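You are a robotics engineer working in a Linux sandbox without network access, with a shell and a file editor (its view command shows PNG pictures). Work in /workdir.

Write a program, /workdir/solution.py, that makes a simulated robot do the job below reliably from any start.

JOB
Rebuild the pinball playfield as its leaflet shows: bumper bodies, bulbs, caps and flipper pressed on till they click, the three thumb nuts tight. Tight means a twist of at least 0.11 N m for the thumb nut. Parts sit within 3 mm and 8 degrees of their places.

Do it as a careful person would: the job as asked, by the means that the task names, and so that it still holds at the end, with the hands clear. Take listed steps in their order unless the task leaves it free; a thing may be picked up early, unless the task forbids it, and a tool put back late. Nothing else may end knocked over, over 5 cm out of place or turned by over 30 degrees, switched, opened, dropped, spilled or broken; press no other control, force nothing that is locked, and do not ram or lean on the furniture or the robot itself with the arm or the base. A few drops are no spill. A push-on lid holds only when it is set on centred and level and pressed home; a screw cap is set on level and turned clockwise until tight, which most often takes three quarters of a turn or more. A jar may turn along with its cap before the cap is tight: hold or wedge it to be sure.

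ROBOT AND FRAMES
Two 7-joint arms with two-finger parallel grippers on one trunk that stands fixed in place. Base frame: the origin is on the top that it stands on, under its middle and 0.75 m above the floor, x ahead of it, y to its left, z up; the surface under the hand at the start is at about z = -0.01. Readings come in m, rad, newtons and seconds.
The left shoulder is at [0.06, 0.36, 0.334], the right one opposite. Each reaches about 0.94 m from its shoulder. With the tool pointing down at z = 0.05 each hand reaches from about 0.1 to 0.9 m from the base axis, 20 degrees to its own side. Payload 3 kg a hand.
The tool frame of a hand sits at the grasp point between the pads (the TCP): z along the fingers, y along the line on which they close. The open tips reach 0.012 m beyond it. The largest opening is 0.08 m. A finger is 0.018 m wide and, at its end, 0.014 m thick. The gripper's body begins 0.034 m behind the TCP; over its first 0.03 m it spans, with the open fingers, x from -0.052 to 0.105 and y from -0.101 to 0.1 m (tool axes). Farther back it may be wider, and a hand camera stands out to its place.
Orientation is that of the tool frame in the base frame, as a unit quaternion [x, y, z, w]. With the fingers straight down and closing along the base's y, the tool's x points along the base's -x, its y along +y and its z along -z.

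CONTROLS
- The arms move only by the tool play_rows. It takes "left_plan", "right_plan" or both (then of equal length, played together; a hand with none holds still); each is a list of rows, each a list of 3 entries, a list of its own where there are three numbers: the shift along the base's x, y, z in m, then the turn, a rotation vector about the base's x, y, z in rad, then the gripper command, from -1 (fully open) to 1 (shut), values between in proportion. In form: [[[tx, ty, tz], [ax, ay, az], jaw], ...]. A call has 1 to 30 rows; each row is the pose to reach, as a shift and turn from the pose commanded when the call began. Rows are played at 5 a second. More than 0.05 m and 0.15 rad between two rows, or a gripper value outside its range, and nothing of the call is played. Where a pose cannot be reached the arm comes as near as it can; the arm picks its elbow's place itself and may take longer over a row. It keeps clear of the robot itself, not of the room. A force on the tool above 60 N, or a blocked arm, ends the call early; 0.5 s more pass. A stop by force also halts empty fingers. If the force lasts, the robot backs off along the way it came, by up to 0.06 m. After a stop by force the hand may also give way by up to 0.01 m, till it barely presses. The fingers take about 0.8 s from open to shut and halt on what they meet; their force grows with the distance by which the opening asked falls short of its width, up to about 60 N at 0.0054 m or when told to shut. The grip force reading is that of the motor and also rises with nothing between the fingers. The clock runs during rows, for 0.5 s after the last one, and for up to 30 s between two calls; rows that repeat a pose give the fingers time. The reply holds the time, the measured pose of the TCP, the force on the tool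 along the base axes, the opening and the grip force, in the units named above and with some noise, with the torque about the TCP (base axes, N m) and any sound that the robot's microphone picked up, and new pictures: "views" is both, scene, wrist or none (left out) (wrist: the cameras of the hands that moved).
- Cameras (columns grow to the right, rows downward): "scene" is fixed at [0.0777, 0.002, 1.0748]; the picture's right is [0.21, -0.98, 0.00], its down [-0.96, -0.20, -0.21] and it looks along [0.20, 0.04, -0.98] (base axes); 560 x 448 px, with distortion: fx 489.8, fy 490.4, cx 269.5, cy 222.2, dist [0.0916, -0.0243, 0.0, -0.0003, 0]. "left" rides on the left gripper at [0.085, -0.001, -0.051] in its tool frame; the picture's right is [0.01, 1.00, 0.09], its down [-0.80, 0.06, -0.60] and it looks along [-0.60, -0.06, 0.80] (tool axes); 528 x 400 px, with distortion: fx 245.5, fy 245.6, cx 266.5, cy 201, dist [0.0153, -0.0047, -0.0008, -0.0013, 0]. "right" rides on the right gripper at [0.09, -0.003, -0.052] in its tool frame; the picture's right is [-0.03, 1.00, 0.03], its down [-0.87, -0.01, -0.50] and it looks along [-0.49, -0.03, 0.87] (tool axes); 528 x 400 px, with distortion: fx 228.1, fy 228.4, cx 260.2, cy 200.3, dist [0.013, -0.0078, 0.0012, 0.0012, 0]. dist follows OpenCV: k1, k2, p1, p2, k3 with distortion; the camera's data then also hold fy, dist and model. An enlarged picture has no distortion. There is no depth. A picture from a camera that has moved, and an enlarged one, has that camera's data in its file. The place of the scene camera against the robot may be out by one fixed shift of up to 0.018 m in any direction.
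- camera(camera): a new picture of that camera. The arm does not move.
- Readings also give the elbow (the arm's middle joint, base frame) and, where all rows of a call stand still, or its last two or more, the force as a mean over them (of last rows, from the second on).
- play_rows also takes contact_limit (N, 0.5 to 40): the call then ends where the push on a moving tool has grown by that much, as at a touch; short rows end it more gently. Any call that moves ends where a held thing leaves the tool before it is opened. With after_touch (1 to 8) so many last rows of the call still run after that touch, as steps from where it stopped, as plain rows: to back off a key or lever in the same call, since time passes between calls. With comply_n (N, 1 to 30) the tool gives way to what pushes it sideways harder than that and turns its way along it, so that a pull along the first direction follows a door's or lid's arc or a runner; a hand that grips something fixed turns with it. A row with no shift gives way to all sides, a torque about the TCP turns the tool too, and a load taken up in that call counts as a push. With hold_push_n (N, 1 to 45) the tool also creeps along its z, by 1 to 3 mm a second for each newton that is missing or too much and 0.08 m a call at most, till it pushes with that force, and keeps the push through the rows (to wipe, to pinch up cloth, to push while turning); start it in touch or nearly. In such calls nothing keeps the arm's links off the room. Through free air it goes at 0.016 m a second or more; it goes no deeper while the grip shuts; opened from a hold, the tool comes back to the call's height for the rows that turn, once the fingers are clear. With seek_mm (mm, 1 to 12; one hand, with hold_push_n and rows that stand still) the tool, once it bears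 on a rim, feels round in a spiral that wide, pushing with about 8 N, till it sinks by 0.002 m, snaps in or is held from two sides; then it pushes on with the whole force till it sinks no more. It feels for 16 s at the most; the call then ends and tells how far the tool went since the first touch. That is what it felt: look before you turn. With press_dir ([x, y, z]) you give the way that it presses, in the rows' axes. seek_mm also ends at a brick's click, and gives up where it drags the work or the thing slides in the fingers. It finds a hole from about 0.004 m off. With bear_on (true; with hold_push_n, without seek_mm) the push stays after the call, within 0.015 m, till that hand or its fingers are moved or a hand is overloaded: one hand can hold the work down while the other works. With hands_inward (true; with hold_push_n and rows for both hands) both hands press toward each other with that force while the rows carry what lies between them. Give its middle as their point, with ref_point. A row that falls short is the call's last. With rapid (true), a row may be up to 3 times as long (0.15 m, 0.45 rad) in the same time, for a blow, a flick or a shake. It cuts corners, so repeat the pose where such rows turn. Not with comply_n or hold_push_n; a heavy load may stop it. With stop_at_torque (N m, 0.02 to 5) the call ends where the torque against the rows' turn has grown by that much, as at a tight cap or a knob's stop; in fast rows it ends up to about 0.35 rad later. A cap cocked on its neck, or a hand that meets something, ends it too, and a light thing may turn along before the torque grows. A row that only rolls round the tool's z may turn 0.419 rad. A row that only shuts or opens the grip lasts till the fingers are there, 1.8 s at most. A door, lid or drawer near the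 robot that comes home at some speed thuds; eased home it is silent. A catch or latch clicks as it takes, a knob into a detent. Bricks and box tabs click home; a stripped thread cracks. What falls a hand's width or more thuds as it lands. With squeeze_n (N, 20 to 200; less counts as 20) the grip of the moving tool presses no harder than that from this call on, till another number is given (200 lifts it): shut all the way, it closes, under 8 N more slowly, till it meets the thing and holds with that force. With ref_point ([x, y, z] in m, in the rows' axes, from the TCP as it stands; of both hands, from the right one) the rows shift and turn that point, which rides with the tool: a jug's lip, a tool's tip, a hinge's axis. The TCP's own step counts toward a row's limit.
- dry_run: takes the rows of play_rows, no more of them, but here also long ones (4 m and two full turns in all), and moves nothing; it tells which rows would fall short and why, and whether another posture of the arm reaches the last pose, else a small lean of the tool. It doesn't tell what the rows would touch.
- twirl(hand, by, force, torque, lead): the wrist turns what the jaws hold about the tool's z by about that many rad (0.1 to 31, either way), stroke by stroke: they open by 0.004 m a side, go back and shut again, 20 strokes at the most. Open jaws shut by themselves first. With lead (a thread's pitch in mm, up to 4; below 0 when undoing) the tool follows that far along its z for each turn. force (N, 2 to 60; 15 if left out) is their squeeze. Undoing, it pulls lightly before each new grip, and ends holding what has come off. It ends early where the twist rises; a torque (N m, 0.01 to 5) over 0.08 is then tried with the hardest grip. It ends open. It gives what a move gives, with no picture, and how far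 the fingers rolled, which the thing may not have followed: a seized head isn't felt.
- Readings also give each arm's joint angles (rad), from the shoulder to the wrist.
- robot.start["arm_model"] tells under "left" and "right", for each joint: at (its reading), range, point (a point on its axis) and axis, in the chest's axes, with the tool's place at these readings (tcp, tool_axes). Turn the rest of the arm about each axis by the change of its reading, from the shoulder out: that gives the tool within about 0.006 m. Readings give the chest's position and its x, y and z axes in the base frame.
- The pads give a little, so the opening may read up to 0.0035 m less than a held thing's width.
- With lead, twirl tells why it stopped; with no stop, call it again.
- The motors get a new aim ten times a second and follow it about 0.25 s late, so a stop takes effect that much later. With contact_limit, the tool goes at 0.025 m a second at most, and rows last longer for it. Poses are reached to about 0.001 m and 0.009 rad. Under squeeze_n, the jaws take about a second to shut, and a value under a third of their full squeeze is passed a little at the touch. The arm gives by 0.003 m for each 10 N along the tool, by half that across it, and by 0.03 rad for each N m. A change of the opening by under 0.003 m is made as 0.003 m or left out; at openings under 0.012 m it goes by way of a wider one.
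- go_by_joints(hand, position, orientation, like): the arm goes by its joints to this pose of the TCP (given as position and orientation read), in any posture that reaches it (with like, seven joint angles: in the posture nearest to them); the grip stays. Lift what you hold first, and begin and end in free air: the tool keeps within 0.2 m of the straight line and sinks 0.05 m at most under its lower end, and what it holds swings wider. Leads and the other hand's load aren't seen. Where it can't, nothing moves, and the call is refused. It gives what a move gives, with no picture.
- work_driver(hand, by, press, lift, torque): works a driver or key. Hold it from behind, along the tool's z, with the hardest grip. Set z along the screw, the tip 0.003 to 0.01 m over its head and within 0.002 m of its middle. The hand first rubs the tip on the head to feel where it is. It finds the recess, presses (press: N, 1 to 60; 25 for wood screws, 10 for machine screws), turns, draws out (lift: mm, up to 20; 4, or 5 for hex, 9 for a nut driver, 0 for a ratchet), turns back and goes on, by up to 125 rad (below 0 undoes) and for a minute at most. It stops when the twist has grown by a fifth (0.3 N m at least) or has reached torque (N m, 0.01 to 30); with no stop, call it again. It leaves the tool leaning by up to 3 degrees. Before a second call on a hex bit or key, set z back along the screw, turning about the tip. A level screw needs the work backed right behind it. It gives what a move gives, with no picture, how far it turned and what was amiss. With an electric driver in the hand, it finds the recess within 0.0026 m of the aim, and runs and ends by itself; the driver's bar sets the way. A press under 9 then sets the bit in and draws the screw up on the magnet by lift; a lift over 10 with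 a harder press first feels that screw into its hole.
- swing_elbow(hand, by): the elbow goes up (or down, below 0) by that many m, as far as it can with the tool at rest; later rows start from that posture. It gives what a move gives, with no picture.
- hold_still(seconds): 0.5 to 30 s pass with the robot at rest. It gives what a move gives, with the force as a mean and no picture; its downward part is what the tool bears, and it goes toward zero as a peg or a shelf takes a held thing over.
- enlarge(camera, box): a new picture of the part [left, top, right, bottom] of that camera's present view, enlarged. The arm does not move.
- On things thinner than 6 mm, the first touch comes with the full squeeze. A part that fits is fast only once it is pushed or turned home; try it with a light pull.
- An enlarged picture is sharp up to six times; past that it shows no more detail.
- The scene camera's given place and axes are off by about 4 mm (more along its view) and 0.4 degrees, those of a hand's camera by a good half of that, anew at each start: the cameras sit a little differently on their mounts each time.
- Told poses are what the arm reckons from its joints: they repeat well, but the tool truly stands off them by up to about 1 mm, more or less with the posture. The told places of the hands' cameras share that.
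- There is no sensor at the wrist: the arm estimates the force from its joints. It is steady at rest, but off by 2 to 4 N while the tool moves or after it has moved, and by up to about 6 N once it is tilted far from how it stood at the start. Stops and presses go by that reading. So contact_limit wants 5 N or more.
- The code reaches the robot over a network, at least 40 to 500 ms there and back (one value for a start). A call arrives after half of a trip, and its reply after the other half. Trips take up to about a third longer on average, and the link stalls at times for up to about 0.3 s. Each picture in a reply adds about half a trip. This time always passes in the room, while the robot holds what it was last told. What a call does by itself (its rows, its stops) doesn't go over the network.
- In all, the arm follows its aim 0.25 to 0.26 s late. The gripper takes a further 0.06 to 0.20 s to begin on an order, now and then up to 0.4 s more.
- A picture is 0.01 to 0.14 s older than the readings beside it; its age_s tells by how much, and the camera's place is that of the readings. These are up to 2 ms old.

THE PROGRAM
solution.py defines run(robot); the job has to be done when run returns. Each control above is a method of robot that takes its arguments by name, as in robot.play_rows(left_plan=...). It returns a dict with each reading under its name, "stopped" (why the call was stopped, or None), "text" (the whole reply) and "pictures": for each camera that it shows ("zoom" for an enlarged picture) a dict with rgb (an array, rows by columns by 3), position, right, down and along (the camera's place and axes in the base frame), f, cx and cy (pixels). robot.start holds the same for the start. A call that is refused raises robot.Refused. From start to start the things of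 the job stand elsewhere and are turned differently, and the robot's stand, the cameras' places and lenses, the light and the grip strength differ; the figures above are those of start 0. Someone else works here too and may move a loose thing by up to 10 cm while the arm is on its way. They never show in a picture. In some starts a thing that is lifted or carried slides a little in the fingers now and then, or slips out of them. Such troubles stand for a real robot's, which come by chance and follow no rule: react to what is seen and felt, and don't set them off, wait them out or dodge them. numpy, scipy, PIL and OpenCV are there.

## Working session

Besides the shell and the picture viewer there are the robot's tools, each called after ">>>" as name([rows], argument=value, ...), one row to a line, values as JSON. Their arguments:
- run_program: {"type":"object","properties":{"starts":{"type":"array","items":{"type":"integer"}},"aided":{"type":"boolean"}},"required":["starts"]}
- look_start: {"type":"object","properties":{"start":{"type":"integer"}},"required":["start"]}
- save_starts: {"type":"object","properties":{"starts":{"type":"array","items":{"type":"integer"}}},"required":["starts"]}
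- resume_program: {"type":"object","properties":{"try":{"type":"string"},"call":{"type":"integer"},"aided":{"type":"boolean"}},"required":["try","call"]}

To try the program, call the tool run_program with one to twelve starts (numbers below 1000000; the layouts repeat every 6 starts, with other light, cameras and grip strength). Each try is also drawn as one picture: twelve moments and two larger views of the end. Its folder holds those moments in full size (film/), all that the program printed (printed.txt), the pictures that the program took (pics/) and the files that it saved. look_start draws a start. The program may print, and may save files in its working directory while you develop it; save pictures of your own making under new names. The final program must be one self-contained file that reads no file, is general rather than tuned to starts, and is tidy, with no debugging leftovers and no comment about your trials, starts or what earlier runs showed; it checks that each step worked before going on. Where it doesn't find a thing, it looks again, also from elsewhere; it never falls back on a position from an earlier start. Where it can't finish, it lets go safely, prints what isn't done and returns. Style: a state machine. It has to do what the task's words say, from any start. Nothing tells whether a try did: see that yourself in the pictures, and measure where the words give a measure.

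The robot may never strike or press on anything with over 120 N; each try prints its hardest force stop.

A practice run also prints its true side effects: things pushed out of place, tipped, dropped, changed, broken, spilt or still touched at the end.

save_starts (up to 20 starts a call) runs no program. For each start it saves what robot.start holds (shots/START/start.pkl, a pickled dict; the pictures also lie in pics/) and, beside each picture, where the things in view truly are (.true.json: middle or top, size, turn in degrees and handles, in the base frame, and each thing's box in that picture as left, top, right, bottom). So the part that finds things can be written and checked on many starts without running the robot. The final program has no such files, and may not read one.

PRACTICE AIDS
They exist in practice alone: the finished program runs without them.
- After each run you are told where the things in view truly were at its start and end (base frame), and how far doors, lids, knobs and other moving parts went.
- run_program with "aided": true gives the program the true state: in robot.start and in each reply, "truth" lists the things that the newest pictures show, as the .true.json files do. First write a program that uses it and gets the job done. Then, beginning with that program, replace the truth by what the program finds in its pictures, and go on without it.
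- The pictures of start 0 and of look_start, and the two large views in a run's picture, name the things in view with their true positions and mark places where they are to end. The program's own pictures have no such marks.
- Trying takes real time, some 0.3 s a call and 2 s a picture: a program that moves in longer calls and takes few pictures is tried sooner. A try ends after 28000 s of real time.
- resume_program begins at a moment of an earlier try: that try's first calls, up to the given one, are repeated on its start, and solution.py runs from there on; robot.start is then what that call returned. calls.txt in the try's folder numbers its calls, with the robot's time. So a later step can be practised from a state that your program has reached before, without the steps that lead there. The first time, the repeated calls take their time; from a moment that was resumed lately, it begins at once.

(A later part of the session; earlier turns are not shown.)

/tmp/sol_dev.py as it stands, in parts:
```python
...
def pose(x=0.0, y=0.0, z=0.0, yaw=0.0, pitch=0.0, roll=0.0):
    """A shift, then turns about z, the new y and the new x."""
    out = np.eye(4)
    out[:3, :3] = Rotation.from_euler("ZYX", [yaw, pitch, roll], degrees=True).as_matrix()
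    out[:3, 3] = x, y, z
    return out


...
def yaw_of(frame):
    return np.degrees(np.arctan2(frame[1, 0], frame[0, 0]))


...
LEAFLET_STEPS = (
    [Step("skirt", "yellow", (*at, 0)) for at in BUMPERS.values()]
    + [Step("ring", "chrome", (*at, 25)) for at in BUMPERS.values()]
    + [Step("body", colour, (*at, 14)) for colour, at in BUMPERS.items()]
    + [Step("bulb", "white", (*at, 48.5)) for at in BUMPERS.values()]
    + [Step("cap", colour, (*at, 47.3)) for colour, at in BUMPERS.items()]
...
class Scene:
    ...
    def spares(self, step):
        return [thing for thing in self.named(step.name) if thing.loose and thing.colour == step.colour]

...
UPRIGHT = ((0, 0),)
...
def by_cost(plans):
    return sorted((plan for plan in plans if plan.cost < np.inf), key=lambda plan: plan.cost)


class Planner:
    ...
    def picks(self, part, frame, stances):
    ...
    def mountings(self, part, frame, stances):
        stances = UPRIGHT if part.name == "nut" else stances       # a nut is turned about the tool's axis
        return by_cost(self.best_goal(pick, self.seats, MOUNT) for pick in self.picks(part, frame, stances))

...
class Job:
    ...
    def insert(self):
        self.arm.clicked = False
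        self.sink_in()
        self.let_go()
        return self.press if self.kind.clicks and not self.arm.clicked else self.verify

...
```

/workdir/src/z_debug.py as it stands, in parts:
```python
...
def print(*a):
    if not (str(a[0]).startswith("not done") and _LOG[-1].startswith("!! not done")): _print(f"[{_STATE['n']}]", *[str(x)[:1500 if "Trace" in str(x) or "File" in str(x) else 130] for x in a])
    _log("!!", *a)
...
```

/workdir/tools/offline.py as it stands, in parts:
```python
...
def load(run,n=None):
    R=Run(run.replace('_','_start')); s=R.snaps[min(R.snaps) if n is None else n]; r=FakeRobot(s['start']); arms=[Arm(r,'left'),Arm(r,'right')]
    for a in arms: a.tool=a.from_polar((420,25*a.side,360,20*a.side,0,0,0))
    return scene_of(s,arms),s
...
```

```bash
cd /workdir && cat tools/offline.py tools/rv.py tools/st.py tools/lg.sh tools/build.py tools/ed.py; ls runs | tail -30; ls runs/018_start25
```

```text
from maps import *
class FakeRobot:
    Refused=RuntimeError
    def __init__(s,st): s.start=dict(st); s.start['pictures']={h:dict(p,rgb=np.zeros((400,528,3),np.uint8)) for h,p in st['pictures'].items()}
def load(run,n=None):
    R=Run(run.replace('_','_start')); s=R.snaps[min(R.snaps) if n is None else n]; r=FakeRobot(s['start']); arms=[Arm(r,'left'),Arm(r,'right')]
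    for a in arms: a.tool=a.from_polar((420,25*a.side,360,20*a.side,0,0,0))
    return scene_of(s,arms),s
def pitch_of(p): return np.degrees(np.arcsin(p.hold[2,0]))
def simulate(sc,steps,verbose=True):
    out=[];act=sc.arms[0]
    for st in steps:
        for k in range(5):
            if not sc.spares(st): break
            t=time.time(); p=next(Planner(sc,st,act,[]).plans(),None)
            if p is None: out.append(f'{st.name}:NONE'); part=sc.spares(st)[0]; part.pose=sc.on_board(st.seat); part.loose=False; break
            if p.cost>4 or p.action!=MOUNT: out.append(f'{st.name}:{p.arm.name[0]}{p.cost:.0f}/p{pitch_of(p):.0f}'+('' if p.action==MOUNT else '/'+p.action.upper())+f'/{time.time()-t:.0f}s')
            act=p.arm; p.part.pose=p.goal
            if p.action==DRAG: p.part.pose=pose(*p.goal[:2,3],sc.table,yaw_of(p.goal)); out[-1]+=str(six(inv(sc.board.pose)@p.goal)[:2].round())
            if p.action==MOUNT: p.part.loose=False; break
    return out
if __name__=='__main__':
    for k in range(6):
        sc,s=load(f'011_{k}')
        if k==3: sc.things.append(Thing('nut',sc.shapes['nut'],pose(275,-61,sc.table),'brass',True))
        print(k,*simulate(sc,LEAFLET_STEPS))
from dev import *
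import os
class Run:
    def __init__(s,name):
        s.d=glob.glob(f'/workdir/runs/{name}')[0]; D=pickle.load(open(s.d+'/dbg.pkl','rb')); s.fits,s.snaps=D['fits'],D['snaps']; s.meta=D.get('pics')
        ns=[int(l.split()[0]) for l in open(s.d+'/log.txt') if l.strip().endswith('enlarge')]
        fs=sorted(glob.glob(s.d+'/pics/*_zoom.png'),key=lambda f:int(os.path.basename(f).split('_')[0]))
        if len(fs)>len(ns): fs=fs[-len(ns):]
        s.file=dict(zip(ns,fs)); s._sh={}
    def pic(s,n):
        f=s.file[n]; p=dict(s.meta[n]) if s.meta else json.load(open(f[:-3]+'json')); p['rgb']=cv2.imread(f)[...,::-1].copy(); p['n']=n; return p
    def views(s,i): return [View(s.pic(n),c) for n,c in s.fits[i]['views']]
    def shape(s,name,S):
        if (name,S) not in s._sh:
            s._sh[name,S]=FINGER if name=='finger' else Shape(*playfield(),S) if name=='playfield' else Shape(TRAY,(),S) if name=='tray' else Shape(LEAFLET,(),S) if name=='leaflet' else Shape(KINDS[name].solids,KINDS[name].marks,S)
        return s._sh[name,S]
    def blockers(s,i): f=s.fits[i]; return [(s.shape(n,f['scale']),T) for n,T in f['blockers']]
    def show(s,i,T=None,raw=False,j=-1):
        f=s.fits[i]; v=s.views(i)[j]
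        im=v.rgb.copy() if raw else draw(v,[(s.shape(f['name'],f['scale']),f['pose'] if T is None else T)],s.blockers(i))
        cv2.putText(im,f"{s.d.split('/')[-1]} #{i} {f['name']} {f['state']} {f['support']:.2f}",(4,14),0,.45,(255,255,255),2); cv2.putText(im,f"{s.d.split('/')[-1]} #{i} {f['name']} {f['state']} {f['support']:.2f}",(4,14),0,.45,(0,0,0),1)
        return im
def grid(ims,cols=3,k=1.0,out='/tmp/v.png'):
    ims=[cv2.resize(im,(int(528*k),int(400*k)),interpolation=cv2.INTER_AREA) for im in ims]
    while len(ims)%cols: ims.append(0*ims[0])
    cv2.imwrite(out,np.vstack([np.hstack(ims[i:i+cols]) for i in range(0,len(ims),cols)])[...,::-1])
if __name__=='__main__':
    # rv.py RUN items... (12 = fit, 12r = raw, c12 = call picture) [RUN items...] [k=0.7] [cols=3]
    ims=[];o=dict(k=1,cols=3)
    for a in sys.argv[1:]:
        if '=' in a: o[a.split('=')[0]]=float(a.split('=')[1])
        elif '_' in a: R=Run(a.replace('_','_start'))
        elif a[0]=='c': ims.append(R.pic(int(a[1:]))['rgb'])
        else: ims.append(R.show(int(a.rstrip('rf')),raw=a.endswith('r'),j=0 if 'f' in a else -1))
    grid(ims,min(len(ims),int(o['cols'])),o['k'])
#!/usr/bin/env python3
"""st.py RUN... [name=bulb]: one line per mounting"""
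import sys,re,glob
import numpy as np
o=dict(a.split('=') for a in sys.argv[1:] if '=' in a)
num=lambda s:[float(x) for x in re.findall(r'-?\d+\.?\d*',s)]
f=lambda v:'('+' '.join('%.1f'%x for x in v)+')'
for a in [a for a in sys.argv[1:] if '=' not in a]:
  for d in sorted(glob.glob('/workdir/runs/'+(a.replace('_','_start') if '_' in a else a+'_*'))):
    out=[];cur=None;st=''
    for l in open(d+'/log.txt'):
        if l.startswith('== '):
            w=l.split(); st=w[1]
            if st=='approach': cur=[w[3],l.split()[-1][:-1]]; out.append(cur)
        elif cur is None: continue
        elif l.startswith('!!') and 'not done' not in l: cur.append('!'+l[3:40].strip())
        elif l.startswith('    fit'): sup=l.split()[2]; nm=l.split()[1]; dd=num(l.split(' d ')[1]); pass
        elif l.startswith('   held'): (st=='carry' or max(map(abs,num(l)))>1.5) and cur.append('hand '+sup+f(num(l)))
        elif l.startswith('   off') and st!='align': cur.append(st[:3]+f(num(l)[:3]))
        elif l.startswith('   seated'): cur.append('seat '+sup+f(num(l)))
        elif 'seek_mm' in l: cur.append('SEEK')
        if 'heard' in l: cur.append(re.search(r"heard': '([^']*)",l)[1][:12]+(re.search(r"hold_push_n': (\d+)",l) or ['',''])[1])
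    for c in out:
        if c[0] in o.get('name',c[0]): print(d.split('start')[-1],' '.join(c).replace('-0.0','0').replace('0.0','0').replace('(0.','(.').replace(' 0.',' .').replace('-0.','-.'))
#!/bin/bash
# lg.sh 011_0 from to
r=runs/${1/_/_start}/log.txt
awk -v a=$2 -v b=$3 '/^ [0-9]+ /{n=$1} n>=a && n<=b' $r | grep -v "enlarge$" | sed -E 's/\{"(left|right) joints allow[^]]*\]'"'"',? ?/{/; s/\{\}//; s/ +/ /g; s/(\.[0-9])[0-9]{3,}/\1/g' | cut -c1-${4:-230}
#!/usr/bin/env python3
"""build.py [final] [hook=file] [resume=run:call]"""
import sys,glob,re,pickle,zlib,base64
a=dict(x.split('=') if '=' in x else (x,1) for x in sys.argv[1:])
src=''.join(open(f).read() for f in sorted(glob.glob('/workdir/src/[0a-y]_*.py')))
if 'final' not in a:
    job=src[src.index('class Job'):]
    defs=set(re.findall(r'    def (\w+)\(self\):',job))-set(re.findall(r'@property\n    def (\w+)',job))
    states=sorted(d for d in defs if re.search(r'self\.%s\b(?!\()'%d,job))
    res=''
    if 'resume' in a:
        run,n=a['resume'].split(':'); res=base64.b64encode(zlib.compress(pickle.dumps(pickle.load(open(glob.glob(f'/workdir/runs/{run}*/dbg.pkl')[0],'rb'))['snaps'][int(n)]))).decode()
    src+=f'\n_STATES={states}\n_RESUME="{res}"\n'+(open(a['hook']).read() if 'hook' in a else 'def _HOOK(job): pass\n')+open('/workdir/src/z_debug.py').read()
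open('/workdir/solution.py','w').write(src); print(len(src.split('\n')),'lines')
class F:
    def __init__(s,p): s.p='/workdir/src/'+p; s.s=open(s.p).read()
    def rep(s,a,b,n=1):
        assert s.s.count(a)==n,(a,s.s.count(a)); s.s=s.s.replace(a,b); s.w(); return s
    def between(s,a,b,new):
        i=s.s.index(a); j=s.s.index(b,i); s.s=s.s[:i]+new+s.s[j:]; s.w(); return s
    def w(s): open(s.p,'w').write(s.s)
010_start5
011_start0
011_start1
011_start2
011_start3
011_start4
011_start5
012_start2
013_start2
014_start12
014_start13
014_start14
014_start15
014_start16
014_start17
015_start14
016_start14
017_start14
018_start17
018_start18
018_start19
018_start20
018_start21
018_start22
018_start23
018_start24
018_start25
018_start26
018_start27
018_start28
calls.txt
dbg.pkl
film
film.png
log.txt
pics
printed.txt
solution.py
```

```bash
cd /workdir && cp -r src /tmp/src_018 && grep -h "twirl" runs/018_start{25,20}/log.txt | sed -E 's/\{"(left|right) joints allow[^]]*\]'"'"',? ?/{/; s/ +/ /g' | cut -c1-420 | head -24; cat tools/maps.py tools/dev.py tools/rand.py
```

```text
 672 t913.8 twirl l {'by': 24, 'force': 20, 'torque': 0.16, 'lead': 1.0} P [372.0, -56.8, 78.0] F [0.4, 0.1, -0.6] w 26.0 {'fingers rolled': '19.024', 'strokes': '7'} 
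 673 t974.0 twirl l {'by': 24, 'force': 20, 'torque': 0.16, 'lead': 1.0} P [372.0, -56.8, 78.9] F [-0.5, 1.0, -0.2] w 26.8 {'fingers rolled': '15.708', 'strokes': '6'} 
 674 t1011.1 twirl l {'by': 24, 'force': 20, 'torque': 0.16, 'lead': 1.0} P [372.1, -56.7, 79.1] F [-0.3, 0.9, 0.9] w 26.0 {'fingers rolled': '5.69', 'strokes': '4'} STOP the twist at the wrist rose to the torque asked for
 700 t1115.4 twirl r {'by': 24, 'force': 20, 'torque': 0.16, 'lead': 1.0} P [312.7, -53.7, 74.7] F [0.7, 0.9, 1.2] w 25.2 {'fingers rolled': '18.85', 'strokes': '7'} 
 701 t1182.7 twirl r {'by': 24, 'force': 20, 'torque': 0.16, 'lead': 1.0} P [312.6, -53.8, 71.2] F [1.3, 2.0, 1.9] w 25.2 {'fingers rolled': '13.614', 'strokes': '7'} 
 702 t1242.1 twirl r {'by': 24, 'force': 20, 'torque': 0.16, 'lead': 1.0} P [313.3, -53.2, 76.6] F [0.8, 1.2, 3.3] w 79.6 {'fingers rolled': '7.016', 'strokes': '4'} STOP the force on the tool changed by as much as was asked; the commanded pose is now the measured one
 799 t1413.7 twirl r {'by': 24, 'force': 20, 'torque': 0.16, 'lead': 1.0} P [311.0, -53.9, 85.7] F [0.5, 2.0, 1.1] w 25.2 {'fingers rolled': '16.581', 'strokes': '6'} 
 800 t1483.6 twirl r {'by': 24, 'force': 20, 'torque': 0.16, 'lead': 1.0} P [312.2, -53.2, 85.9] F [-0.5, 0.6, 1.0] w 25.2 {'fingers rolled': '18.85', 'strokes': '7'} 
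 801 t1543.8 twirl r {'by': 24, 'force': 20, 'torque': 0.16, 'lead': 1.0} P [311.3, -53.3, 85.2] F [1.3, 1.4, 1.7] w 25.2 {'fingers rolled': '15.533', 'strokes': '6'} 
 802 t1613.3 twirl r {'by': 24, 'force': 20, 'torque': 0.16, 'lead': 1.0} P [310.8, -53.2, 84.7] F [1.0, 1.6, 1.3] w 25.2 {'fingers rolled': '18.85', 'strokes': '7'} 
 803 t1673.8 twirl r {'by': 24, 'force': 20, 'torque': 0.16, 'lead': 1.0} P [310.4, -52.9, 84.1] F [0.2, 2.2, 2.1] w 25.2 {'fingers rolled': '15.708', 'strokes': '6'} 
 831 t1768.3 twirl l {'by': 24, 'force': 20, 'torque': 0.16, 'lead': 1.0} P [312.2, -53.2, 85.8] F [-0.5, 0.7, 1.2] w 25.2 {'fingers rolled': '19.199', 'strokes': '7'} 
 832 t1829.6 twirl l {'by': 24, 'force': 20, 'torque': 0.16, 'lead': 1.0} P [311.4, -51.5, 86.4] F [-1.9, 1.9, 0.4] w 25.2 {'fingers rolled': '15.708', 'strokes': '6'} 
 833 t1899.4 twirl l {'by': 24, 'force': 20, 'torque': 0.16, 'lead': 1.0} P [312.8, -50.5, 86.7] F [-1.3, 1.6, 1.1] w 25.2 {'fingers rolled': '18.675', 'strokes': '7'} 
 834 t1960.1 twirl l {'by': 24, 'force': 20, 'torque': 0.16, 'lead': 1.0} P [311.6, -49.0, 88.6] F [-0.3, 0.7, 0.5] w 25.2 {'fingers rolled': '15.708', 'strokes': '6'} 
 835 t2019.6 twirl l {'by': 24, 'force': 20, 'torque': 0.16, 'lead': 1.0} P [311.7, -47.8, 90.6] F [-1.8, 0.9, 0.4] w 24.8 {'fingers rolled': '15.708', 'strokes': '6'} 
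 608 t928.0 twirl l {'by': 24, 'force': 20, 'torque': 0.16, 'lead': 1.0} P [387.3, -43.6, 87.9] F [-0.5, 1.2, 1.0] w 29.2 {'fingers rolled': '20.595', 'strokes': '7'} 
 609 t986.6 twirl l {'by': 24, 'force': 20, 'torque': 0.16, 'lead': 1.0} P [386.7, -44.1, 86.7] F [0.0, 0.6, 0.8] w 28.0 {'fingers rolled': '11.083', 'strokes': '6'} STOP the twist at the wrist rose to the torque asked for
 632 t1076.5 twirl l {'by': 24, 'force': 20, 'torque': 0.16, 'lead': 1.0} P [321.6, -56.2, 88.9] F [-0.5, 1.3, -0.4] w 28.0 {'fingers rolled': '18.85', 'strokes': '7'} 
 633 t1143.9 twirl l {'by': 24, 'force': 20, 'torque': 0.16, 'lead': 1.0} P [321.4, -56.2, 87.9] F [0.1, 0.4, -0.8] w 28.0 {'fingers rolled': '12.654', 'strokes': '7'} STOP the twist at the wrist rose to the torque asked for
 656 t1236.8 twirl l {'by': 24, 'force': 20, 'torque': 0.16, 'lead': 1.0} P [293.8, -21.9, 88.3] F [0.5, 0.7, 0.8] w 29.0 {'fingers rolled': '20.769', 'strokes': '7'} 
 657 t1294.6 twirl l {'by': 24, 'force': 20, 'torque': 0.16, 'lead': 1.0} P [293.3, -22.1, 87.8] F [-1.1, -0.2, -0.1] w 29.2 {'fingers rolled': '11.083', 'strokes': '6'} STOP the twist at the wrist rose to the torque asked for
from rv import *
COL=dict(yellow=(230,210,0),red=(220,0,0),blue=(0,60,230),purple=(150,0,200),green=(0,170,60),orange=(255,120,0),brass=(170,120,20),white=(90,90,90),chrome=(0,160,160))
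def scene_of(s,arms=None):
    sc=Scene(s['board'],s['scale'],arms); sh=dict(sc.shapes,leaflet=Shape(LEAFLET,(),s['leaflet']),tray=Shape(TRAY,(),sc.scale))
    sc.things+=[Thing(n,sh[n],T,c,l) for n,T,c,l in s['things']]; return sc
def top(sc,k=.55):
    im=np.full((int(720*k),int(1100*k),3),255,np.uint8)
    px=lambda P:np.round(np.c_[550-P[:,1],680-P[:,0]]*k).astype(np.int32)
    for t in sc.things:
        for so in t.shape.solids:
            cv2.polylines(im,[cv2.convexHull(px(apply(t.pose,so.reshape(-1,3))))],True,COL.get(t.colour,(150,150,150)),1 if not t.colour else 2)
    for y in(360,-360):
        for r in(75,285): cv2.circle(im,tuple(px(np.array([[60,y]]))[0].tolist()),int(r*k),(200,200,255),1)
    cv2.circle(im,tuple(px(np.array([[0,0]]))[0].tolist()),int(55*k),(0,0,0),1)
    return im
if __name__=='__main__':
    ims=[]
    for a in sys.argv[1:]:
        R=Run(a.replace('_','_start')); s=R.snaps[min(R.snaps)]; im=top(scene_of(s)); cv2.putText(im,a,(5,15),0,.5,(0,0,0)); ims.append(im)
    while len(ims)%2: ims.append(0*ims[0])
    cv2.imwrite('/tmp/v.png',np.vstack([np.hstack(ims[i:i+2]) for i in range(0,len(ims),2)])[...,::-1])
import sys,pickle,glob,json,time; sys.path.insert(0,'/workdir/tools')
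from u import tile,save
import numpy as np
np.set_printoptions(precision=2,suppress=True,linewidth=170)
_src=''.join(open(f).read() for f in sorted(glob.glob('/workdir/src/[0a-y]_*.py')))
open('/tmp/sol_dev.py','w').write(_src); sys.path.insert(0,'/tmp')
from sol_dev import *
def told(p):
    T=np.eye(4); T[:3,:3]=Rotation.from_matrix(np.array([p['right'],p['down'],p['along']]).T).as_matrix(); T[:3,3]=np.array(p['position'])*1000; return T
def toolT(p):
    T=np.eye(4); T[:3,:3]=Rotation.from_quat(p['Q']).as_matrix(); T[:3,3]=np.array(p['P'])*1000; return T
def draw(v,items,blockers=(),k=1):
    im=cv2.resize(v.rgb,None,fx=k,fy=k,interpolation=cv2.INTER_CUBIC) if k!=1 else v.rgb.copy()
    for sh,T in items:
        P,uv,n=v.outline(sh,T,blockers)
        if not len(P): continue
        z=v.pixels_per_mm(P.mean(0))
        o=v.nearest_edges(uv,n,3)
        for q,e in zip(uv,o):
            x,y=np.round((q+.5)*k-.5).astype(int)
            im[y:y+2,x:x+2]=(0,255,0) if abs(e)<2.5*np.hypot(.4,.07*z) else (255,0,255)
    return im
def six(T): return np.r_[T[:3,3],Rotation.from_matrix(T[:3,:3]).as_euler('ZYX',degrees=True)]
from offline import *
import re
NOM={'skirt':[(-310,-110),(-197,-46)],'body':[(-195,45),(-295,45)],'cap':[(-197,130),(-315,160)],'flipper':[(300,-45)],'post':[(-190,-175),(-110,-165),(-40,-190)],'nut':[(60,-180),(110,-150),(200,-125)],'shield':[(225,-20)]}
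def layout(seed,arms):
    g=np.random.default_rng(seed); S=g.uniform(.92,1.08)
    sc=Scene(pose(g.uniform(345,405),g.uniform(-5,75),g.uniform(-12,0)+40*S,-90+g.uniform(-12,12)),S,arms); B=sc.board.pose@pose(z=-40*S)
    sc.things+=[Thing('leaflet',Shape(LEAFLET,(),1.05),B@pose(g.uniform(-150,0),187)),Thing('tray',Shape(TRAY,(),S),B@pose(255,65))]
    used={}
    for st in sorted(LEAFLET_STEPS,key=lambda s:s.name!='shield'):
        i=used[st.name]=used.get(st.name,-1)+1; sh=sc.shapes[st.name]
        if st.name in TRAY_SLOTS: T=sc.slots(st.name)[i]
        else:
            ter=sc.terrain()
            while True:
                T=B@pose(*(NOM[st.name][i]+g.uniform(-60,60,2)*(1.5 if st.name in('flipper','nut') else 1)),0,g.uniform(-10,10) if st.name=='shield' else g.uniform(40,100))
                P=apply(T,sh.points)
                if st.name=='shield':
                    if ter.depth(P,1)>12: continue
                    opts=[]
                    for pi,ro in itertools.product(range(-14,15,2),range(-10,11,2)):
                        U=T@pose(0,0,0,0,pi,ro); U=pose(z=ter.depth(apply(U,sh.points),1))@U; opts.append((apply(U,(5,-10,0))[2],len(opts),U))
                    T=min(opts)[2]; break
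                if ter.depth(apply(T,sh.points*(.85,.85,1)),1)<.1 and P[:,0].min()>(155 if abs(T[1,3])>230 else 115): break
        sc.things.append(Thing(st.name,sh,T,st.colour,True))
    return sc
if __name__=='__main__':
    arms=load('011_0')[0].arms; ims=[]
    for seed in range(int(sys.argv[1]),int(sys.argv[2])):
        sc=layout(seed,arms); im=top(sc); o=[x for x in simulate(sc,LEAFLET_STEPS) if 'NONE' in x or 'DRAG' in x or int(re.search(r':.(\d+)',x)[1])>17]
        print(seed,*o,flush=True)
        if any('NONE' in x for x in o): cv2.putText(im,str(seed),(5,15),0,.5,(0,0,0)); cv2.imwrite(f'/tmp/r{seed}.png',im[...,::-1])
```

```bash
cd /workdir && grep -nE "^== |plan |!!|fit#.*shield" runs/018_start19/log.txt | awk '/choose orange/{f=1} f' | cut -c1-200 | head -70
```

```text
1134:== choose orange shield at (88, -30) (after call 658)
1137:   plan 19.5 left DRAG [ 311.34 -137.66   14.38  -93.53   -0.      0.  ] [ 236.49 -133.04   14.38  -93.53   -0.      0.  ] cpu 1.0
1138:== approach orange shield at (88, -30) (after call 660)
1141:    fit#247 shield 0.96 [ 313.57 -135.28   -1.53 -101.44  -12.09    2.37] d [ 0.19 -0.75  0.16 -1.92  0.17  0.69]
1144:    fit#248 shield 0.96 [ 313.59 -135.16    0.54 -101.65  -10.53    1.76] d [ 0.3   1.92  2.24 -0.28  0.44  0.36]
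1146:== drag orange shield at (88, -30) (after call 665)
1152:== look_again orange shield at (88, -30) (after call 670)
1156:    fit#249 shield 0.66 [ 251.61 -130.56   -0.6  -100.91  -11.04    1.36] d [ 6.41 -2.46  1.1  -0.7   0.92  1.03]
1162:== choose orange shield at (88, -30) (after call 676)
1164:   plan 11.8 left DRAG [ 247.93 -133.64   15.58  -93.53   -0.      0.  ] [ 262.9  -134.57   15.58  -93.53   -0.      0.  ] cpu 1.6
1165:== approach orange shield at (88, -30) (after call 677)
1168:    fit#252 shield 0.96 [ 253.75 -132.2    -6.39 -100.43   -0.56    0.5 ] d [ 0.27 -3.74 -5.84 10.45 -1.1   0.38]
1169:!! approach: the shield is not where it was
1170:== recover orange shield at (88, -30) (after call 679)
1172:== look_again orange shield at (88, -30) (after call 680)
1176:    fit#253 shield 0.98 [ 253.95 -132.3    -7.3  -100.66   -1.46    0.7 ] d [ 0.2  -0.07 -0.9  -0.92 -0.03 -0.22]
1182:== choose orange shield at (88, -30) (after call 686)
1184:   plan 16.9 left DRAG [ 250.21 -136.03    8.23 -153.53    0.      0.  ] [ 251.13 -121.06    8.23 -153.53    0.      0.  ] cpu 1.6
1185:== approach orange shield at (88, -30) (after call 687)
1188:    fit#256 shield 0.94 [ 253.37 -131.99   -6.4  -100.63    0.04    0.32] d [-0.57  0.26  0.9   1.55  0.1   0.02]
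1191:    fit#257 shield 0.92 [ 252.92 -131.63   -5.87 -100.74   -0.15   -0.03] d [-1.02  0.62  1.43  1.42  0.47 -0.09]
1193:== drag orange shield at (88, -30) (after call 692)
1199:== look_again orange shield at (88, -30) (after call 697)
1203:    fit#258 shield 0.97 [ 255.28 -119.44   -6.64 -100.39   -0.15    0.34] d [-0.3   0.19  0.65  1.36  0.12  0.26]
1209:== choose orange shield at (88, -30) (after call 703)
1211:   plan 17.9 left DRAG [ 251.56 -123.27    8.8    26.47    0.      0.  ] [ 252.49 -108.3     8.8    26.47    0.      0.  ] cpu 1.4
1212:== approach orange shield at (88, -30) (after call 704)
1216:    fit#261 shield 0.79 [ 256.78 -119.47   -6.73 -100.58   -0.28    0.37] d [-1.03  0.69 -0.08 -0.14 -0.01 -0.18]
1219:    fit#262 shield 0.93 [ 256.38 -119.46   -5.45 -100.52   -0.32    0.07] d [-1.27 -1.23  1.19 -0.12  0.29 -0.13]
1221:== drag orange shield at (88, -30) (after call 710)
1227:== look_again orange shield at (88, -30) (after call 715)
1231:    fit#263 shield 0.97 [ 255.89 -106.48   -7.13 -100.41   -0.88    0.44] d [ 0.26 -0.32 -0.48 -0.74  0.03 -0.01]
1237:== choose orange shield at (88, -30) (after call 721)
1240:   plan 17.4 right DRAG [ 252.18 -110.27    8.37   56.47   -0.      0.  ] [242.24 -99.03   8.37  56.47  -0.     0.  ] cpu 1.6
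1241:== approach orange shield at (88, -30) (after call 723)
1244:    fit#266 shield 0.91 [ 254.32 -106.02   -6.19 -100.32   -0.47   -0.24] d [-0.02 -0.41  0.94  0.52  0.59  0.08]
1247:    fit#267 shield 0.93 [ 254.77 -105.77   -5.36 -100.32   -0.03   -0.01] d [-2.45 -1.71  1.76  0.91  0.29  0.09]
1249:== drag orange shield at (88, -30) (after call 728)
1255:== look_again orange shield at (88, -30) (after call 733)
1259:    fit#268 shield 0.96 [ 247.71  -97.28   -6.74 -100.55   -0.03    0.37] d [-0.67  1.01  0.38  0.84 -0.09 -0.15]
1265:== choose orange shield at (88, -30) (after call 739)
1268:   plan 17.1 left DRAG [ 243.98 -101.11    8.7    -3.53   -0.      0.  ] [184.38 -33.67   8.7   -3.53  -0.     0.  ] cpu 1.6
1269:== approach orange shield at (88, -30) (after call 741)
1272:    fit#271 shield 0.90 [ 248.75  -97.12   -6.06 -100.61   -0.58   -0.01] d [-0.89  0.27  0.68 -0.47  0.48 -0.06]
1275:    fit#272 shield 0.95 [ 248.4   -97.21   -5.49 -100.73   -0.3     0.26] d [-1.95  0.2   1.25 -0.24  0.16 -0.18]
1277:== drag orange shield at (88, -30) (after call 746)
1285:== look_again orange shield at (88, -30) (after call 753)
1289:    fit#273 shield 0.97 [191.69 -34.56  -6.73 -99.67  -0.28   0.31] d [ 0.22  0.59  0.01 -0.23  0.11  0.88]
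1297:== choose orange shield at (88, -30) (after call 760)
1300:   plan 13.2 right DRAG [188.03 -38.43   8.73 146.47  -0.     0.  ] [189.87  -8.49   8.73 146.47  -0.     0.  ] cpu 2.0
1301:== approach orange shield at (88, -30) (after call 762)
1304:    fit#277 shield 0.93 [190.16 -34.65  -5.84 -99.7    0.18   0.3 ] d [ 0.16 -1.03  0.89  0.46 -0.07 -0.03]
1307:    fit#278 shield 0.93 [190.54 -34.44  -5.61 -99.68   1.43  -0.07] d [ 1.14 -1.24  1.11  1.75  0.08 -0.  ]
1309:== drag orange shield at (88, -30) (after call 767)
1314:== look_again orange shield at (88, -30) (after call 771)
1318:    fit#279 shield 0.15 [ 188.15   -6.04   -7.11 -100.1    -0.62   -0.56] d [ 0.05 -0.85 -0.38 -0.18  0.91 -0.43]
1327:    fit#283 shield 0.97 [190.23 -33.86  -6.21 -99.56  -0.69   0.74] d [-0.81  0.83 -5.39  9.06 -2.27  0.04]
1328:== choose orange shield at (88, -30) (after call 779)
1331:   plan 11.1 left DRAG [186.55 -37.71   9.26 -33.53   0.    -0.  ] [188.4   -7.76   9.26 -33.53   0.    -0.  ] cpu 2.0
1332:== approach orange shield at (88, -30) (after call 781)
1335:    fit#284 shield 0.93 [191.64 -33.75  -6.39 -99.64  -0.27   0.18] d [-1.2  -0.34 -0.18  0.5   0.49 -0.08]
1338:    fit#285 shield 0.94 [191.61 -33.49  -5.35 -99.61  -0.18   0.2 ] d [-1.78  0.24  0.86  0.59  0.45 -0.06]
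1340:== drag orange shield at (88, -30) (after call 786)
1346:== look_again orange shield at (88, -30) (after call 791)
1354:    fit#288 shield 0.96 [191.62  -7.4   -6.61 -99.12  -0.45   0.35] d [ 0.82 -0.2  -0.4   0.29  0.34  0.43]
1356:== choose orange shield at (88, -30) (after call 797)
1357:== finish orange shield at (88, -30) (after call 797)
1359:== report orange shield at (88, -30) (after call 798)
1360:!! not done: orange shield at (88, -30)
1361:!! not done: brass nut at (107, 12)
```

```bash
cd /workdir && grep -nE "^== |plan |!!|fit#.*shield" runs/018_start25/log.txt | awk '/choose orange/{f=1} /choose brass/{f=0} f' | grep -E "plan|!!|choose" | cut -c1-200 | head -40
```

```text
901:== choose orange shield at (88, -30) (after call 534)
904:   plan 14.2 left DRAG [ 310.1  -137.71   15.83  -63.53   -0.     -0.  ] [ 242.67 -197.31   15.83  -63.53   -0.     -0.  ] cpu 1.3
927:== choose orange shield at (88, -30) (after call 551)
929:   plan 2.6 left MOUNT [ 230.33 -181.65   20.43  -12.64    0.54   -9.95] [308.69 -35.98  68.19  -3.53   0.     0.  ] cpu 0.0
934:!! approach: the shield is not where it was
945:== choose orange shield at (88, -30) (after call 560)
947:   plan 15.1 left DRAG [ 252.89 -192.07    8.9  -123.53   -0.      0.  ] [ 253.81 -177.1     8.9  -123.53   -0.      0.  ] cpu 1.6
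971:== choose orange shield at (88, -30) (after call 577)
973:   plan 14.6 left DRAG [ 252.74 -177.46    9.05 -123.53   -0.      0.  ] [ 251.81 -192.43    9.05 -123.53   -0.      0.  ] cpu 1.3
996:== choose orange shield at (88, -30) (after call 593)
998:   plan 15.2 left SET DOWN [ 236.53 -186.86    8.16  -40.65   14.14    0.18] [288.85 109.69  45.88 -31.03  15.     0.  ] cpu 0.5
1013:!! grip: the fingers did not get the shield free
1026:== choose orange shield at (88, -30) (after call 611)
1028:   plan 12.7 left DRAG [ 237.41 -208.71    8.94 -123.53   -0.      0.  ] [ 267.35 -210.56    8.94 -123.53   -0.      0.  ] cpu 1.4
1051:== choose orange shield at (88, -30) (after call 627)
1053:   plan 2.2 left MOUNT [ 245.2  -204.04    6.3   171.69    0.2     0.02] [308.69 -35.98  68.19 176.47   0.     0.  ] cpu 0.0
```

```bash
cd /workdir/tools && cat > /tmp/t1.py <<'E'
import sys; sys.path.insert(0,'/workdir/tools')
from offline import *
for run,ns in (('018_19',(658,676,686,703,721,739,760,779)),('018_25',(534,551,560,577,593,611,627))):
  for n in ns:
    sc,s=load(run,n); st=LEAFLET_STEPS[15]; p=sc.spares(st)[0]
    o=[n,round(sc.table,1),six(p.pose)]
    for T in (p.pose,pose(*p.pose[:2,3],sc.table,yaw_of(p.pose))):
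        P=Planner(sc,st,sc.arms[0],[]); m=P.mountings(p,T,UPRIGHT); pk=by_cost(P.picks(p,T,UPRIGHT))
        o+=[(len(pk),len(m),round(m[0].cost,1) if m else None)]
    print(*o)
E
python3 /tmp/t1.py
```

```text
658 -5.8 [ 315.14 -134.6    -1.69 -102.08  -10.17    2.13] (0, 0, None) (0, 0, None)
676 -5.8 [ 251.61 -130.56   -0.6  -100.91  -11.04    1.36] (0, 0, None) (2, 2, np.float64(1.7))
686 -5.8 [ 253.95 -132.3    -7.3  -100.66   -1.46    0.7 ] (0, 0, None) (2, 2, np.float64(2.7))
703 -5.8 [ 255.28 -119.44   -6.64 -100.39   -0.15    0.34] (0, 0, None) (2, 2, np.float64(2.7))
721 -5.8 [ 255.89 -106.48   -7.13 -100.41   -0.88    0.44] (0, 0, None) (2, 2, np.float64(2.7))
739 -5.8 [ 247.71  -97.28   -6.74 -100.55   -0.03    0.37] (0, 0, None) (4, 4, np.float64(11.2))
760 -5.8 [191.69 -34.56  -6.73 -99.67  -0.28   0.31] (0, 0, None) (6, 6, np.float64(1.7))
779 -5.8 [190.23 -33.86  -6.21 -99.56  -0.69   0.74] (0, 0, None) (6, 6, np.float64(1.7))
534 -5.9 [ 313.94 -134.58   -0.29 -101.9   -10.37    1.58] (0, 0, None) (0, 0, None)
551 -5.9 [ 254.39 -188.8     7.74 -102.54   -9.95   -0.55] (4, 4, np.float64(2.7)) (4, 4, np.float64(2.0))
560 -5.9 [ 256.76 -188.41   -6.74 -102.36   -2.13   -0.46] (0, 0, None) (4, 4, np.float64(1.9))
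577 -5.9 [ 256.69 -173.72   -6.41 -102.52   -0.56    0.55] (0, 0, None) (4, 4, np.float64(1.7))
593 -5.9 [ 255.59 -187.36   -6.06 -103.2    -0.24    0.85] (0, 0, None) (4, 4, np.float64(1.9))
611 -5.9 [ 241.09 -204.61   -6.41  -98.27    0.84    0.5 ] (0, 0, None) (4, 4, np.float64(3.3))
627 -5.9 [ 270.22 -207.23   -6.17  -98.31   -0.02    0.2 ] (4, 4, np.float64(2.2)) (4, 4, np.float64(2.2))
```

```bash
cd /workdir && cat runs/018_start25/printed.txt | cut -c1-200; tools/lg.sh 018_25 835 860 330; grep -h "did not arrive" runs/01[48]_*/printed.txt | cut -c1-200; grep -c go_by runs/018_*/log.txt
```

```text
[554] approach: the shield is not where it was
[604] grip: the fingers did not get the shield free
[703] tighten: the nut did not come tight
[713] approach: the nut is not where it was
[724] approach: the nut is not where it was
[736] approach: the nut is not where it was
[753] grip: the fingers did not get the nut free
[804] tighten: the nut did not come tight
[836] tighten: the nut did not come tight
[843] look_again: the left hand did not arrive (left hand out of reach, approached as far as the arm can)
[851] finish: the left hand did not arrive (left hand out of reach, approached as far as the arm can)
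[851] not done: brass nut at (107, -52)
calls 851 t 2026.4 cpu 97
 835 t2019.6 twirl l {'by': 24, 'force': 20, 'torque': 0.16, 'lead': 1.0} P [311.7, -47.8, 90.6] F [-1.8, 0.9, 0.4] w 24.8 {'fingers rolled': '15.708', 'strokes': '6'} 
 836 t2020.8 play_ l (3, [0.0, 0.0, 25.0]) P [312.0, -47.7, 114.9] F [-1.5, 1.1, 0.1] w 24.8 
!! tighten: the nut did not come tight
== recover brass nut at (107, -52) (after call 836)
 837 t2021.7 play_ l (2, [0.0, 0.0, 14.7]) P [311.5, -47.7, 130.4] F [-0.5, 1.0, 0.9] w 24.8 
== look_again brass nut at (107, -52) (after call 837)
 838 dry left hand would fall short: row 2, 3, 4, 5, 6 (row 2: joint 2, 7 at its end (1 is at the shoulder); short by 0.004 m and 0.035 rad; another posture of the arm reaches the last pose)
 839 dry left hand would fall short: row 2, 3, 4, 5, 6 (row 2: joint 2, 7 at its end (1 is at the shoulder); short by 0.017 m and 0.297 rad; another posture of the arm reaches the last pose)
 840 dry left hand would fall short: row 2, 3, 4, 5, 6 (row 2: joint 7 at its end (1 is at the shoulder); short by 0.024 m and 0.559 rad; another posture of the arm reaches the last pose)
 841 dry left hand would fall short: row 5, 6 (row 5: joint 2, 7 at its end (1 is at the shoulder); short by 0.022 m and 0.105 rad; another posture of the arm reaches the last pose)
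 842 dry left hand would fall short: row 3, 4, 5, 6 (row 3: joint 7 at its end (1 is at the shoulder); short by 0.021 m and 0.244 rad; another posture of the arm reaches the last pose)
 843 t2024.3 play_ l (24, [129.0, 585.1, 229.6]) P [401.4, 39.2, 171.6] F [-0.7, 2.0, -0.8] w 24.8 {'left hand out of reach, approached as far as the arm can': 'row 6 (row 6: joint 2, 7 at its end (1 is at the shoulder); short by 0.033 m and 0.052 rad)'} 
!! look_again: the left hand did not arrive (left hand out of reach, approached as far as the arm can)
== recover brass nut at (107, -52) (after call 843)
 844 t2025.1 play_ l (1, [0.0, 0.0, 0.0]) P [400.9, 38.8, 171.6] F [-0.8, 2.0, -0.7] w 24.8 
== look_again brass nut at (107, -52) (after call 844)
 845 dry left hand would fall short: row 1, 2, 3, 4, 5, 6 (row 1: joint 2, 7 at its end (1 is at the shoulder); short by 0.021 m and 0.192 rad; another posture of the arm reaches the last pose)
 846 dry left hand would fall short: row 1, 2, 3, 4, 5, 6 (row 1: joint 2, 7 at its end (1 is at the shoulder); short by 0.028 m and 0.332 rad; another posture of the arm reaches the last pose)
 847 dry left hand would fall short: row 1, 2, 3, 4, 5, 6 (row 1: joint 2, 7 at its end (1 is at the shoulder); short by 0.031 m and 0.489 rad; another posture of the arm reaches the last pose)
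 848 dry left hand would fall short: row 1, 2, 3, 4, 5, 6 (row 1: joint 2, 7 at its end (1 is at the shoulder); short by 0.013 m and 0.052 rad; another posture of the arm reaches the last pose)
 849 dry left hand would fall short: row 1, 2, 3, 4, 5, 6 (row 1: joint 2, 7 at its end (1 is at the shoulder); short by 0.03 m and 0.227 rad; another posture of the arm reaches the last pose)
 850 dry left hand would fall short: row 1, 2, 3, 4, 5, 6 (row 1: joint 2, 7 at its end (1 is at the shoulder); short by 0.031 m and 0.611 rad; another posture of the arm reaches the last pose)
== choose brass nut at (107, -52) (after call 850)
== finish brass nut at (107, -52) (after call 850)
 851 t2026.4 play_ l (21, [39.6, 498.6, 188.4]) P [401.4, 40.5, 172.7] F [-0.9, 1.0, -0.3] w 24.8 {'left hand out of reach, approached as far as the arm can': 'row 2 (row 2: joint 2, 7 at its end (1 is at the shoulder); short by 0.029 m and 0.052 rad)'} 
!! finish: the left hand did not arrive (left hand out of reach, approached as far as the arm can)
== report brass nut at (107, -52) (after call 851)
!! not done: brass nut at (107, -52)
!! not done: brass nut at (70, -72)
[843] look_again: the left hand did not arrive (left hand out of reach, approached as far as the arm can)
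[851] finish: the left hand did not arrive (left hand out of reach, approached as far as the arm can)
runs/018_start17/log.txt:3
runs/018_start18/log.txt:3
runs/018_start19/log.txt:2
runs/018_start20/log.txt:2
runs/018_start21/log.txt:2
runs/018_start22/log.txt:5
runs/018_start23/log.txt:4
runs/018_start24/log.txt:2
runs/018_start25/log.txt:2
runs/018_start26/log.txt:2
runs/018_start27/log.txt:2
runs/018_start28/log.txt:4
```

```bash
cd /workdir && cat > solution.py <<'E'
def run(robot):
    def show(r, t): print(t, r["left_joint angles"], r["left_elbow"], r["left_position"], r["stopped"], {k: v for k, v in r.items() if not k.startswith(("left_", "right_", "chest")) and k not in ("text", "pictures", "truth", "arm_model")})
    show(robot.hold_still(seconds=0.5), "now")
    for by in (0.3, 0.3):
        try: show(robot.swing_elbow(hand="left", by=by), "swing")
        except robot.Refused as e: print("refused", e)
E
```

```text
(no output)
```

>>> resume_program(try="runs/018_start25", call=837, aided=true)

```text
start 25: the program ran to its end; ended at 2025 s after 3 calls; force stops 0; side effects: none; picture: runs/019_start25/film.png
truly, at the start (base frame, m): bumper skirt middle [0.349, 0.254, 0.0], turned -78.0 degrees; bumper ring middle [0.488, -0.178, 0.025], turned -93.0 degrees; bumper skirt middle [0.305, 0.343, 0.0], turned -111.0 degrees; bumper ring middle [0.483, -0.261, 0.025], turned -93.0 degrees; green post middle [0.232, 0.308, 0.006], turned 70.0 degrees; green post middle [0.207, 0.205, 0.006], turned 93.0 degrees; green post middle [0.145, 0.066, 0.006], turned 121.0 degrees; slingshot shield middle [0.313, -0.135, 0.002], turned -102.0 degrees; purple target middle [0.414, -0.257, 0.02], turned -93.0 degrees; red bumper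 body middle [0.427, 0.22, 0.012], turned 106.0 degrees; white bulb middle [0.42, -0.15, 0.015], turned 87.0 degrees; red bumper cap middle [0.517, 0.236, 0.004], turned 82.0 degrees; blue bumper body middle [0.434, 0.335, 0.012], turned 74.0 degrees; white bulb middle [0.417, -0.192, 0.015], turned 87.0 degrees; blue bumper cap middle [0.587, 0.342, 0.004], turned 87.0 degrees; thumb nut middle [0.246, -0.013, 0.0], turned 123.0 degrees
truly, at the end (base frame, m): bumper skirt middle [0.411, 0.111, 0.038], turned -94.0 degrees; bumper ring middle [0.41, 0.111, 0.035], turned -93.0 degrees; bumper skirt middle [0.414, 0.025, 0.038], turned -94.0 degrees; bumper ring middle [0.415, 0.025, 0.035], turned -93.0 degrees; green post middle [0.296, -0.018, 0.043], turned 103.0 degrees; green post middle [0.372, -0.058, 0.043], turned 93.0 degrees; slingshot shield middle [0.334, -0.038, 0.057], turned -94.0 degrees; purple target middle [0.427, -0.049, 0.041], turned -93.0 degrees; red bumper body middle [0.41, 0.11, 0.062], turned 107.0 degrees; red bumper cap middle [0.41, 0.11, 0.085], turned 50.0 degrees; blue bumper body middle [0.415, 0.024, 0.062], turned 28.0 degrees; blue bumper cap middle [0.415, 0.024, 0.085], turned 42.0 degrees; thumb nut middle [0.372, -0.057, 0.065], turned -33.0 degrees; white flipper middle [0.31, 0.04, 0.042], turned -94.0 degrees; leaflet middle [0.643, 0.076, 0.119], turned -93.0 degrees; cream wheel middle [0.342, -0.569, 0.013], turned -81.0 degrees
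now [-0.325, 0.616, 1.272, 2.41, -0.909, 0.749, -3.419] [0.2771, 0.3498, 0.578] [0.3116, -0.0477, 0.1302] None {'stopped': None, 't': 2022.8}
swing [-0.141, 0.384, 1.094, 2.445, -0.599, 0.592, -3.622] [0.2219, 0.309, 0.613] [0.3113, -0.048, 0.1298] None {'stopped': None, 't': 2023.9, 'left hand out of reach, approached as far as the arm can': 'row 1'}
swing [-0.141, 0.384, 1.094, 2.445, -0.6, 0.592, -3.62] [0.2219, 0.309, 0.613] [0.3115, -0.0479, 0.1298] None {'stopped': None, 't': 2024.8, 'left hand out of reach, approached as far as the arm can': 'row 1'}
```

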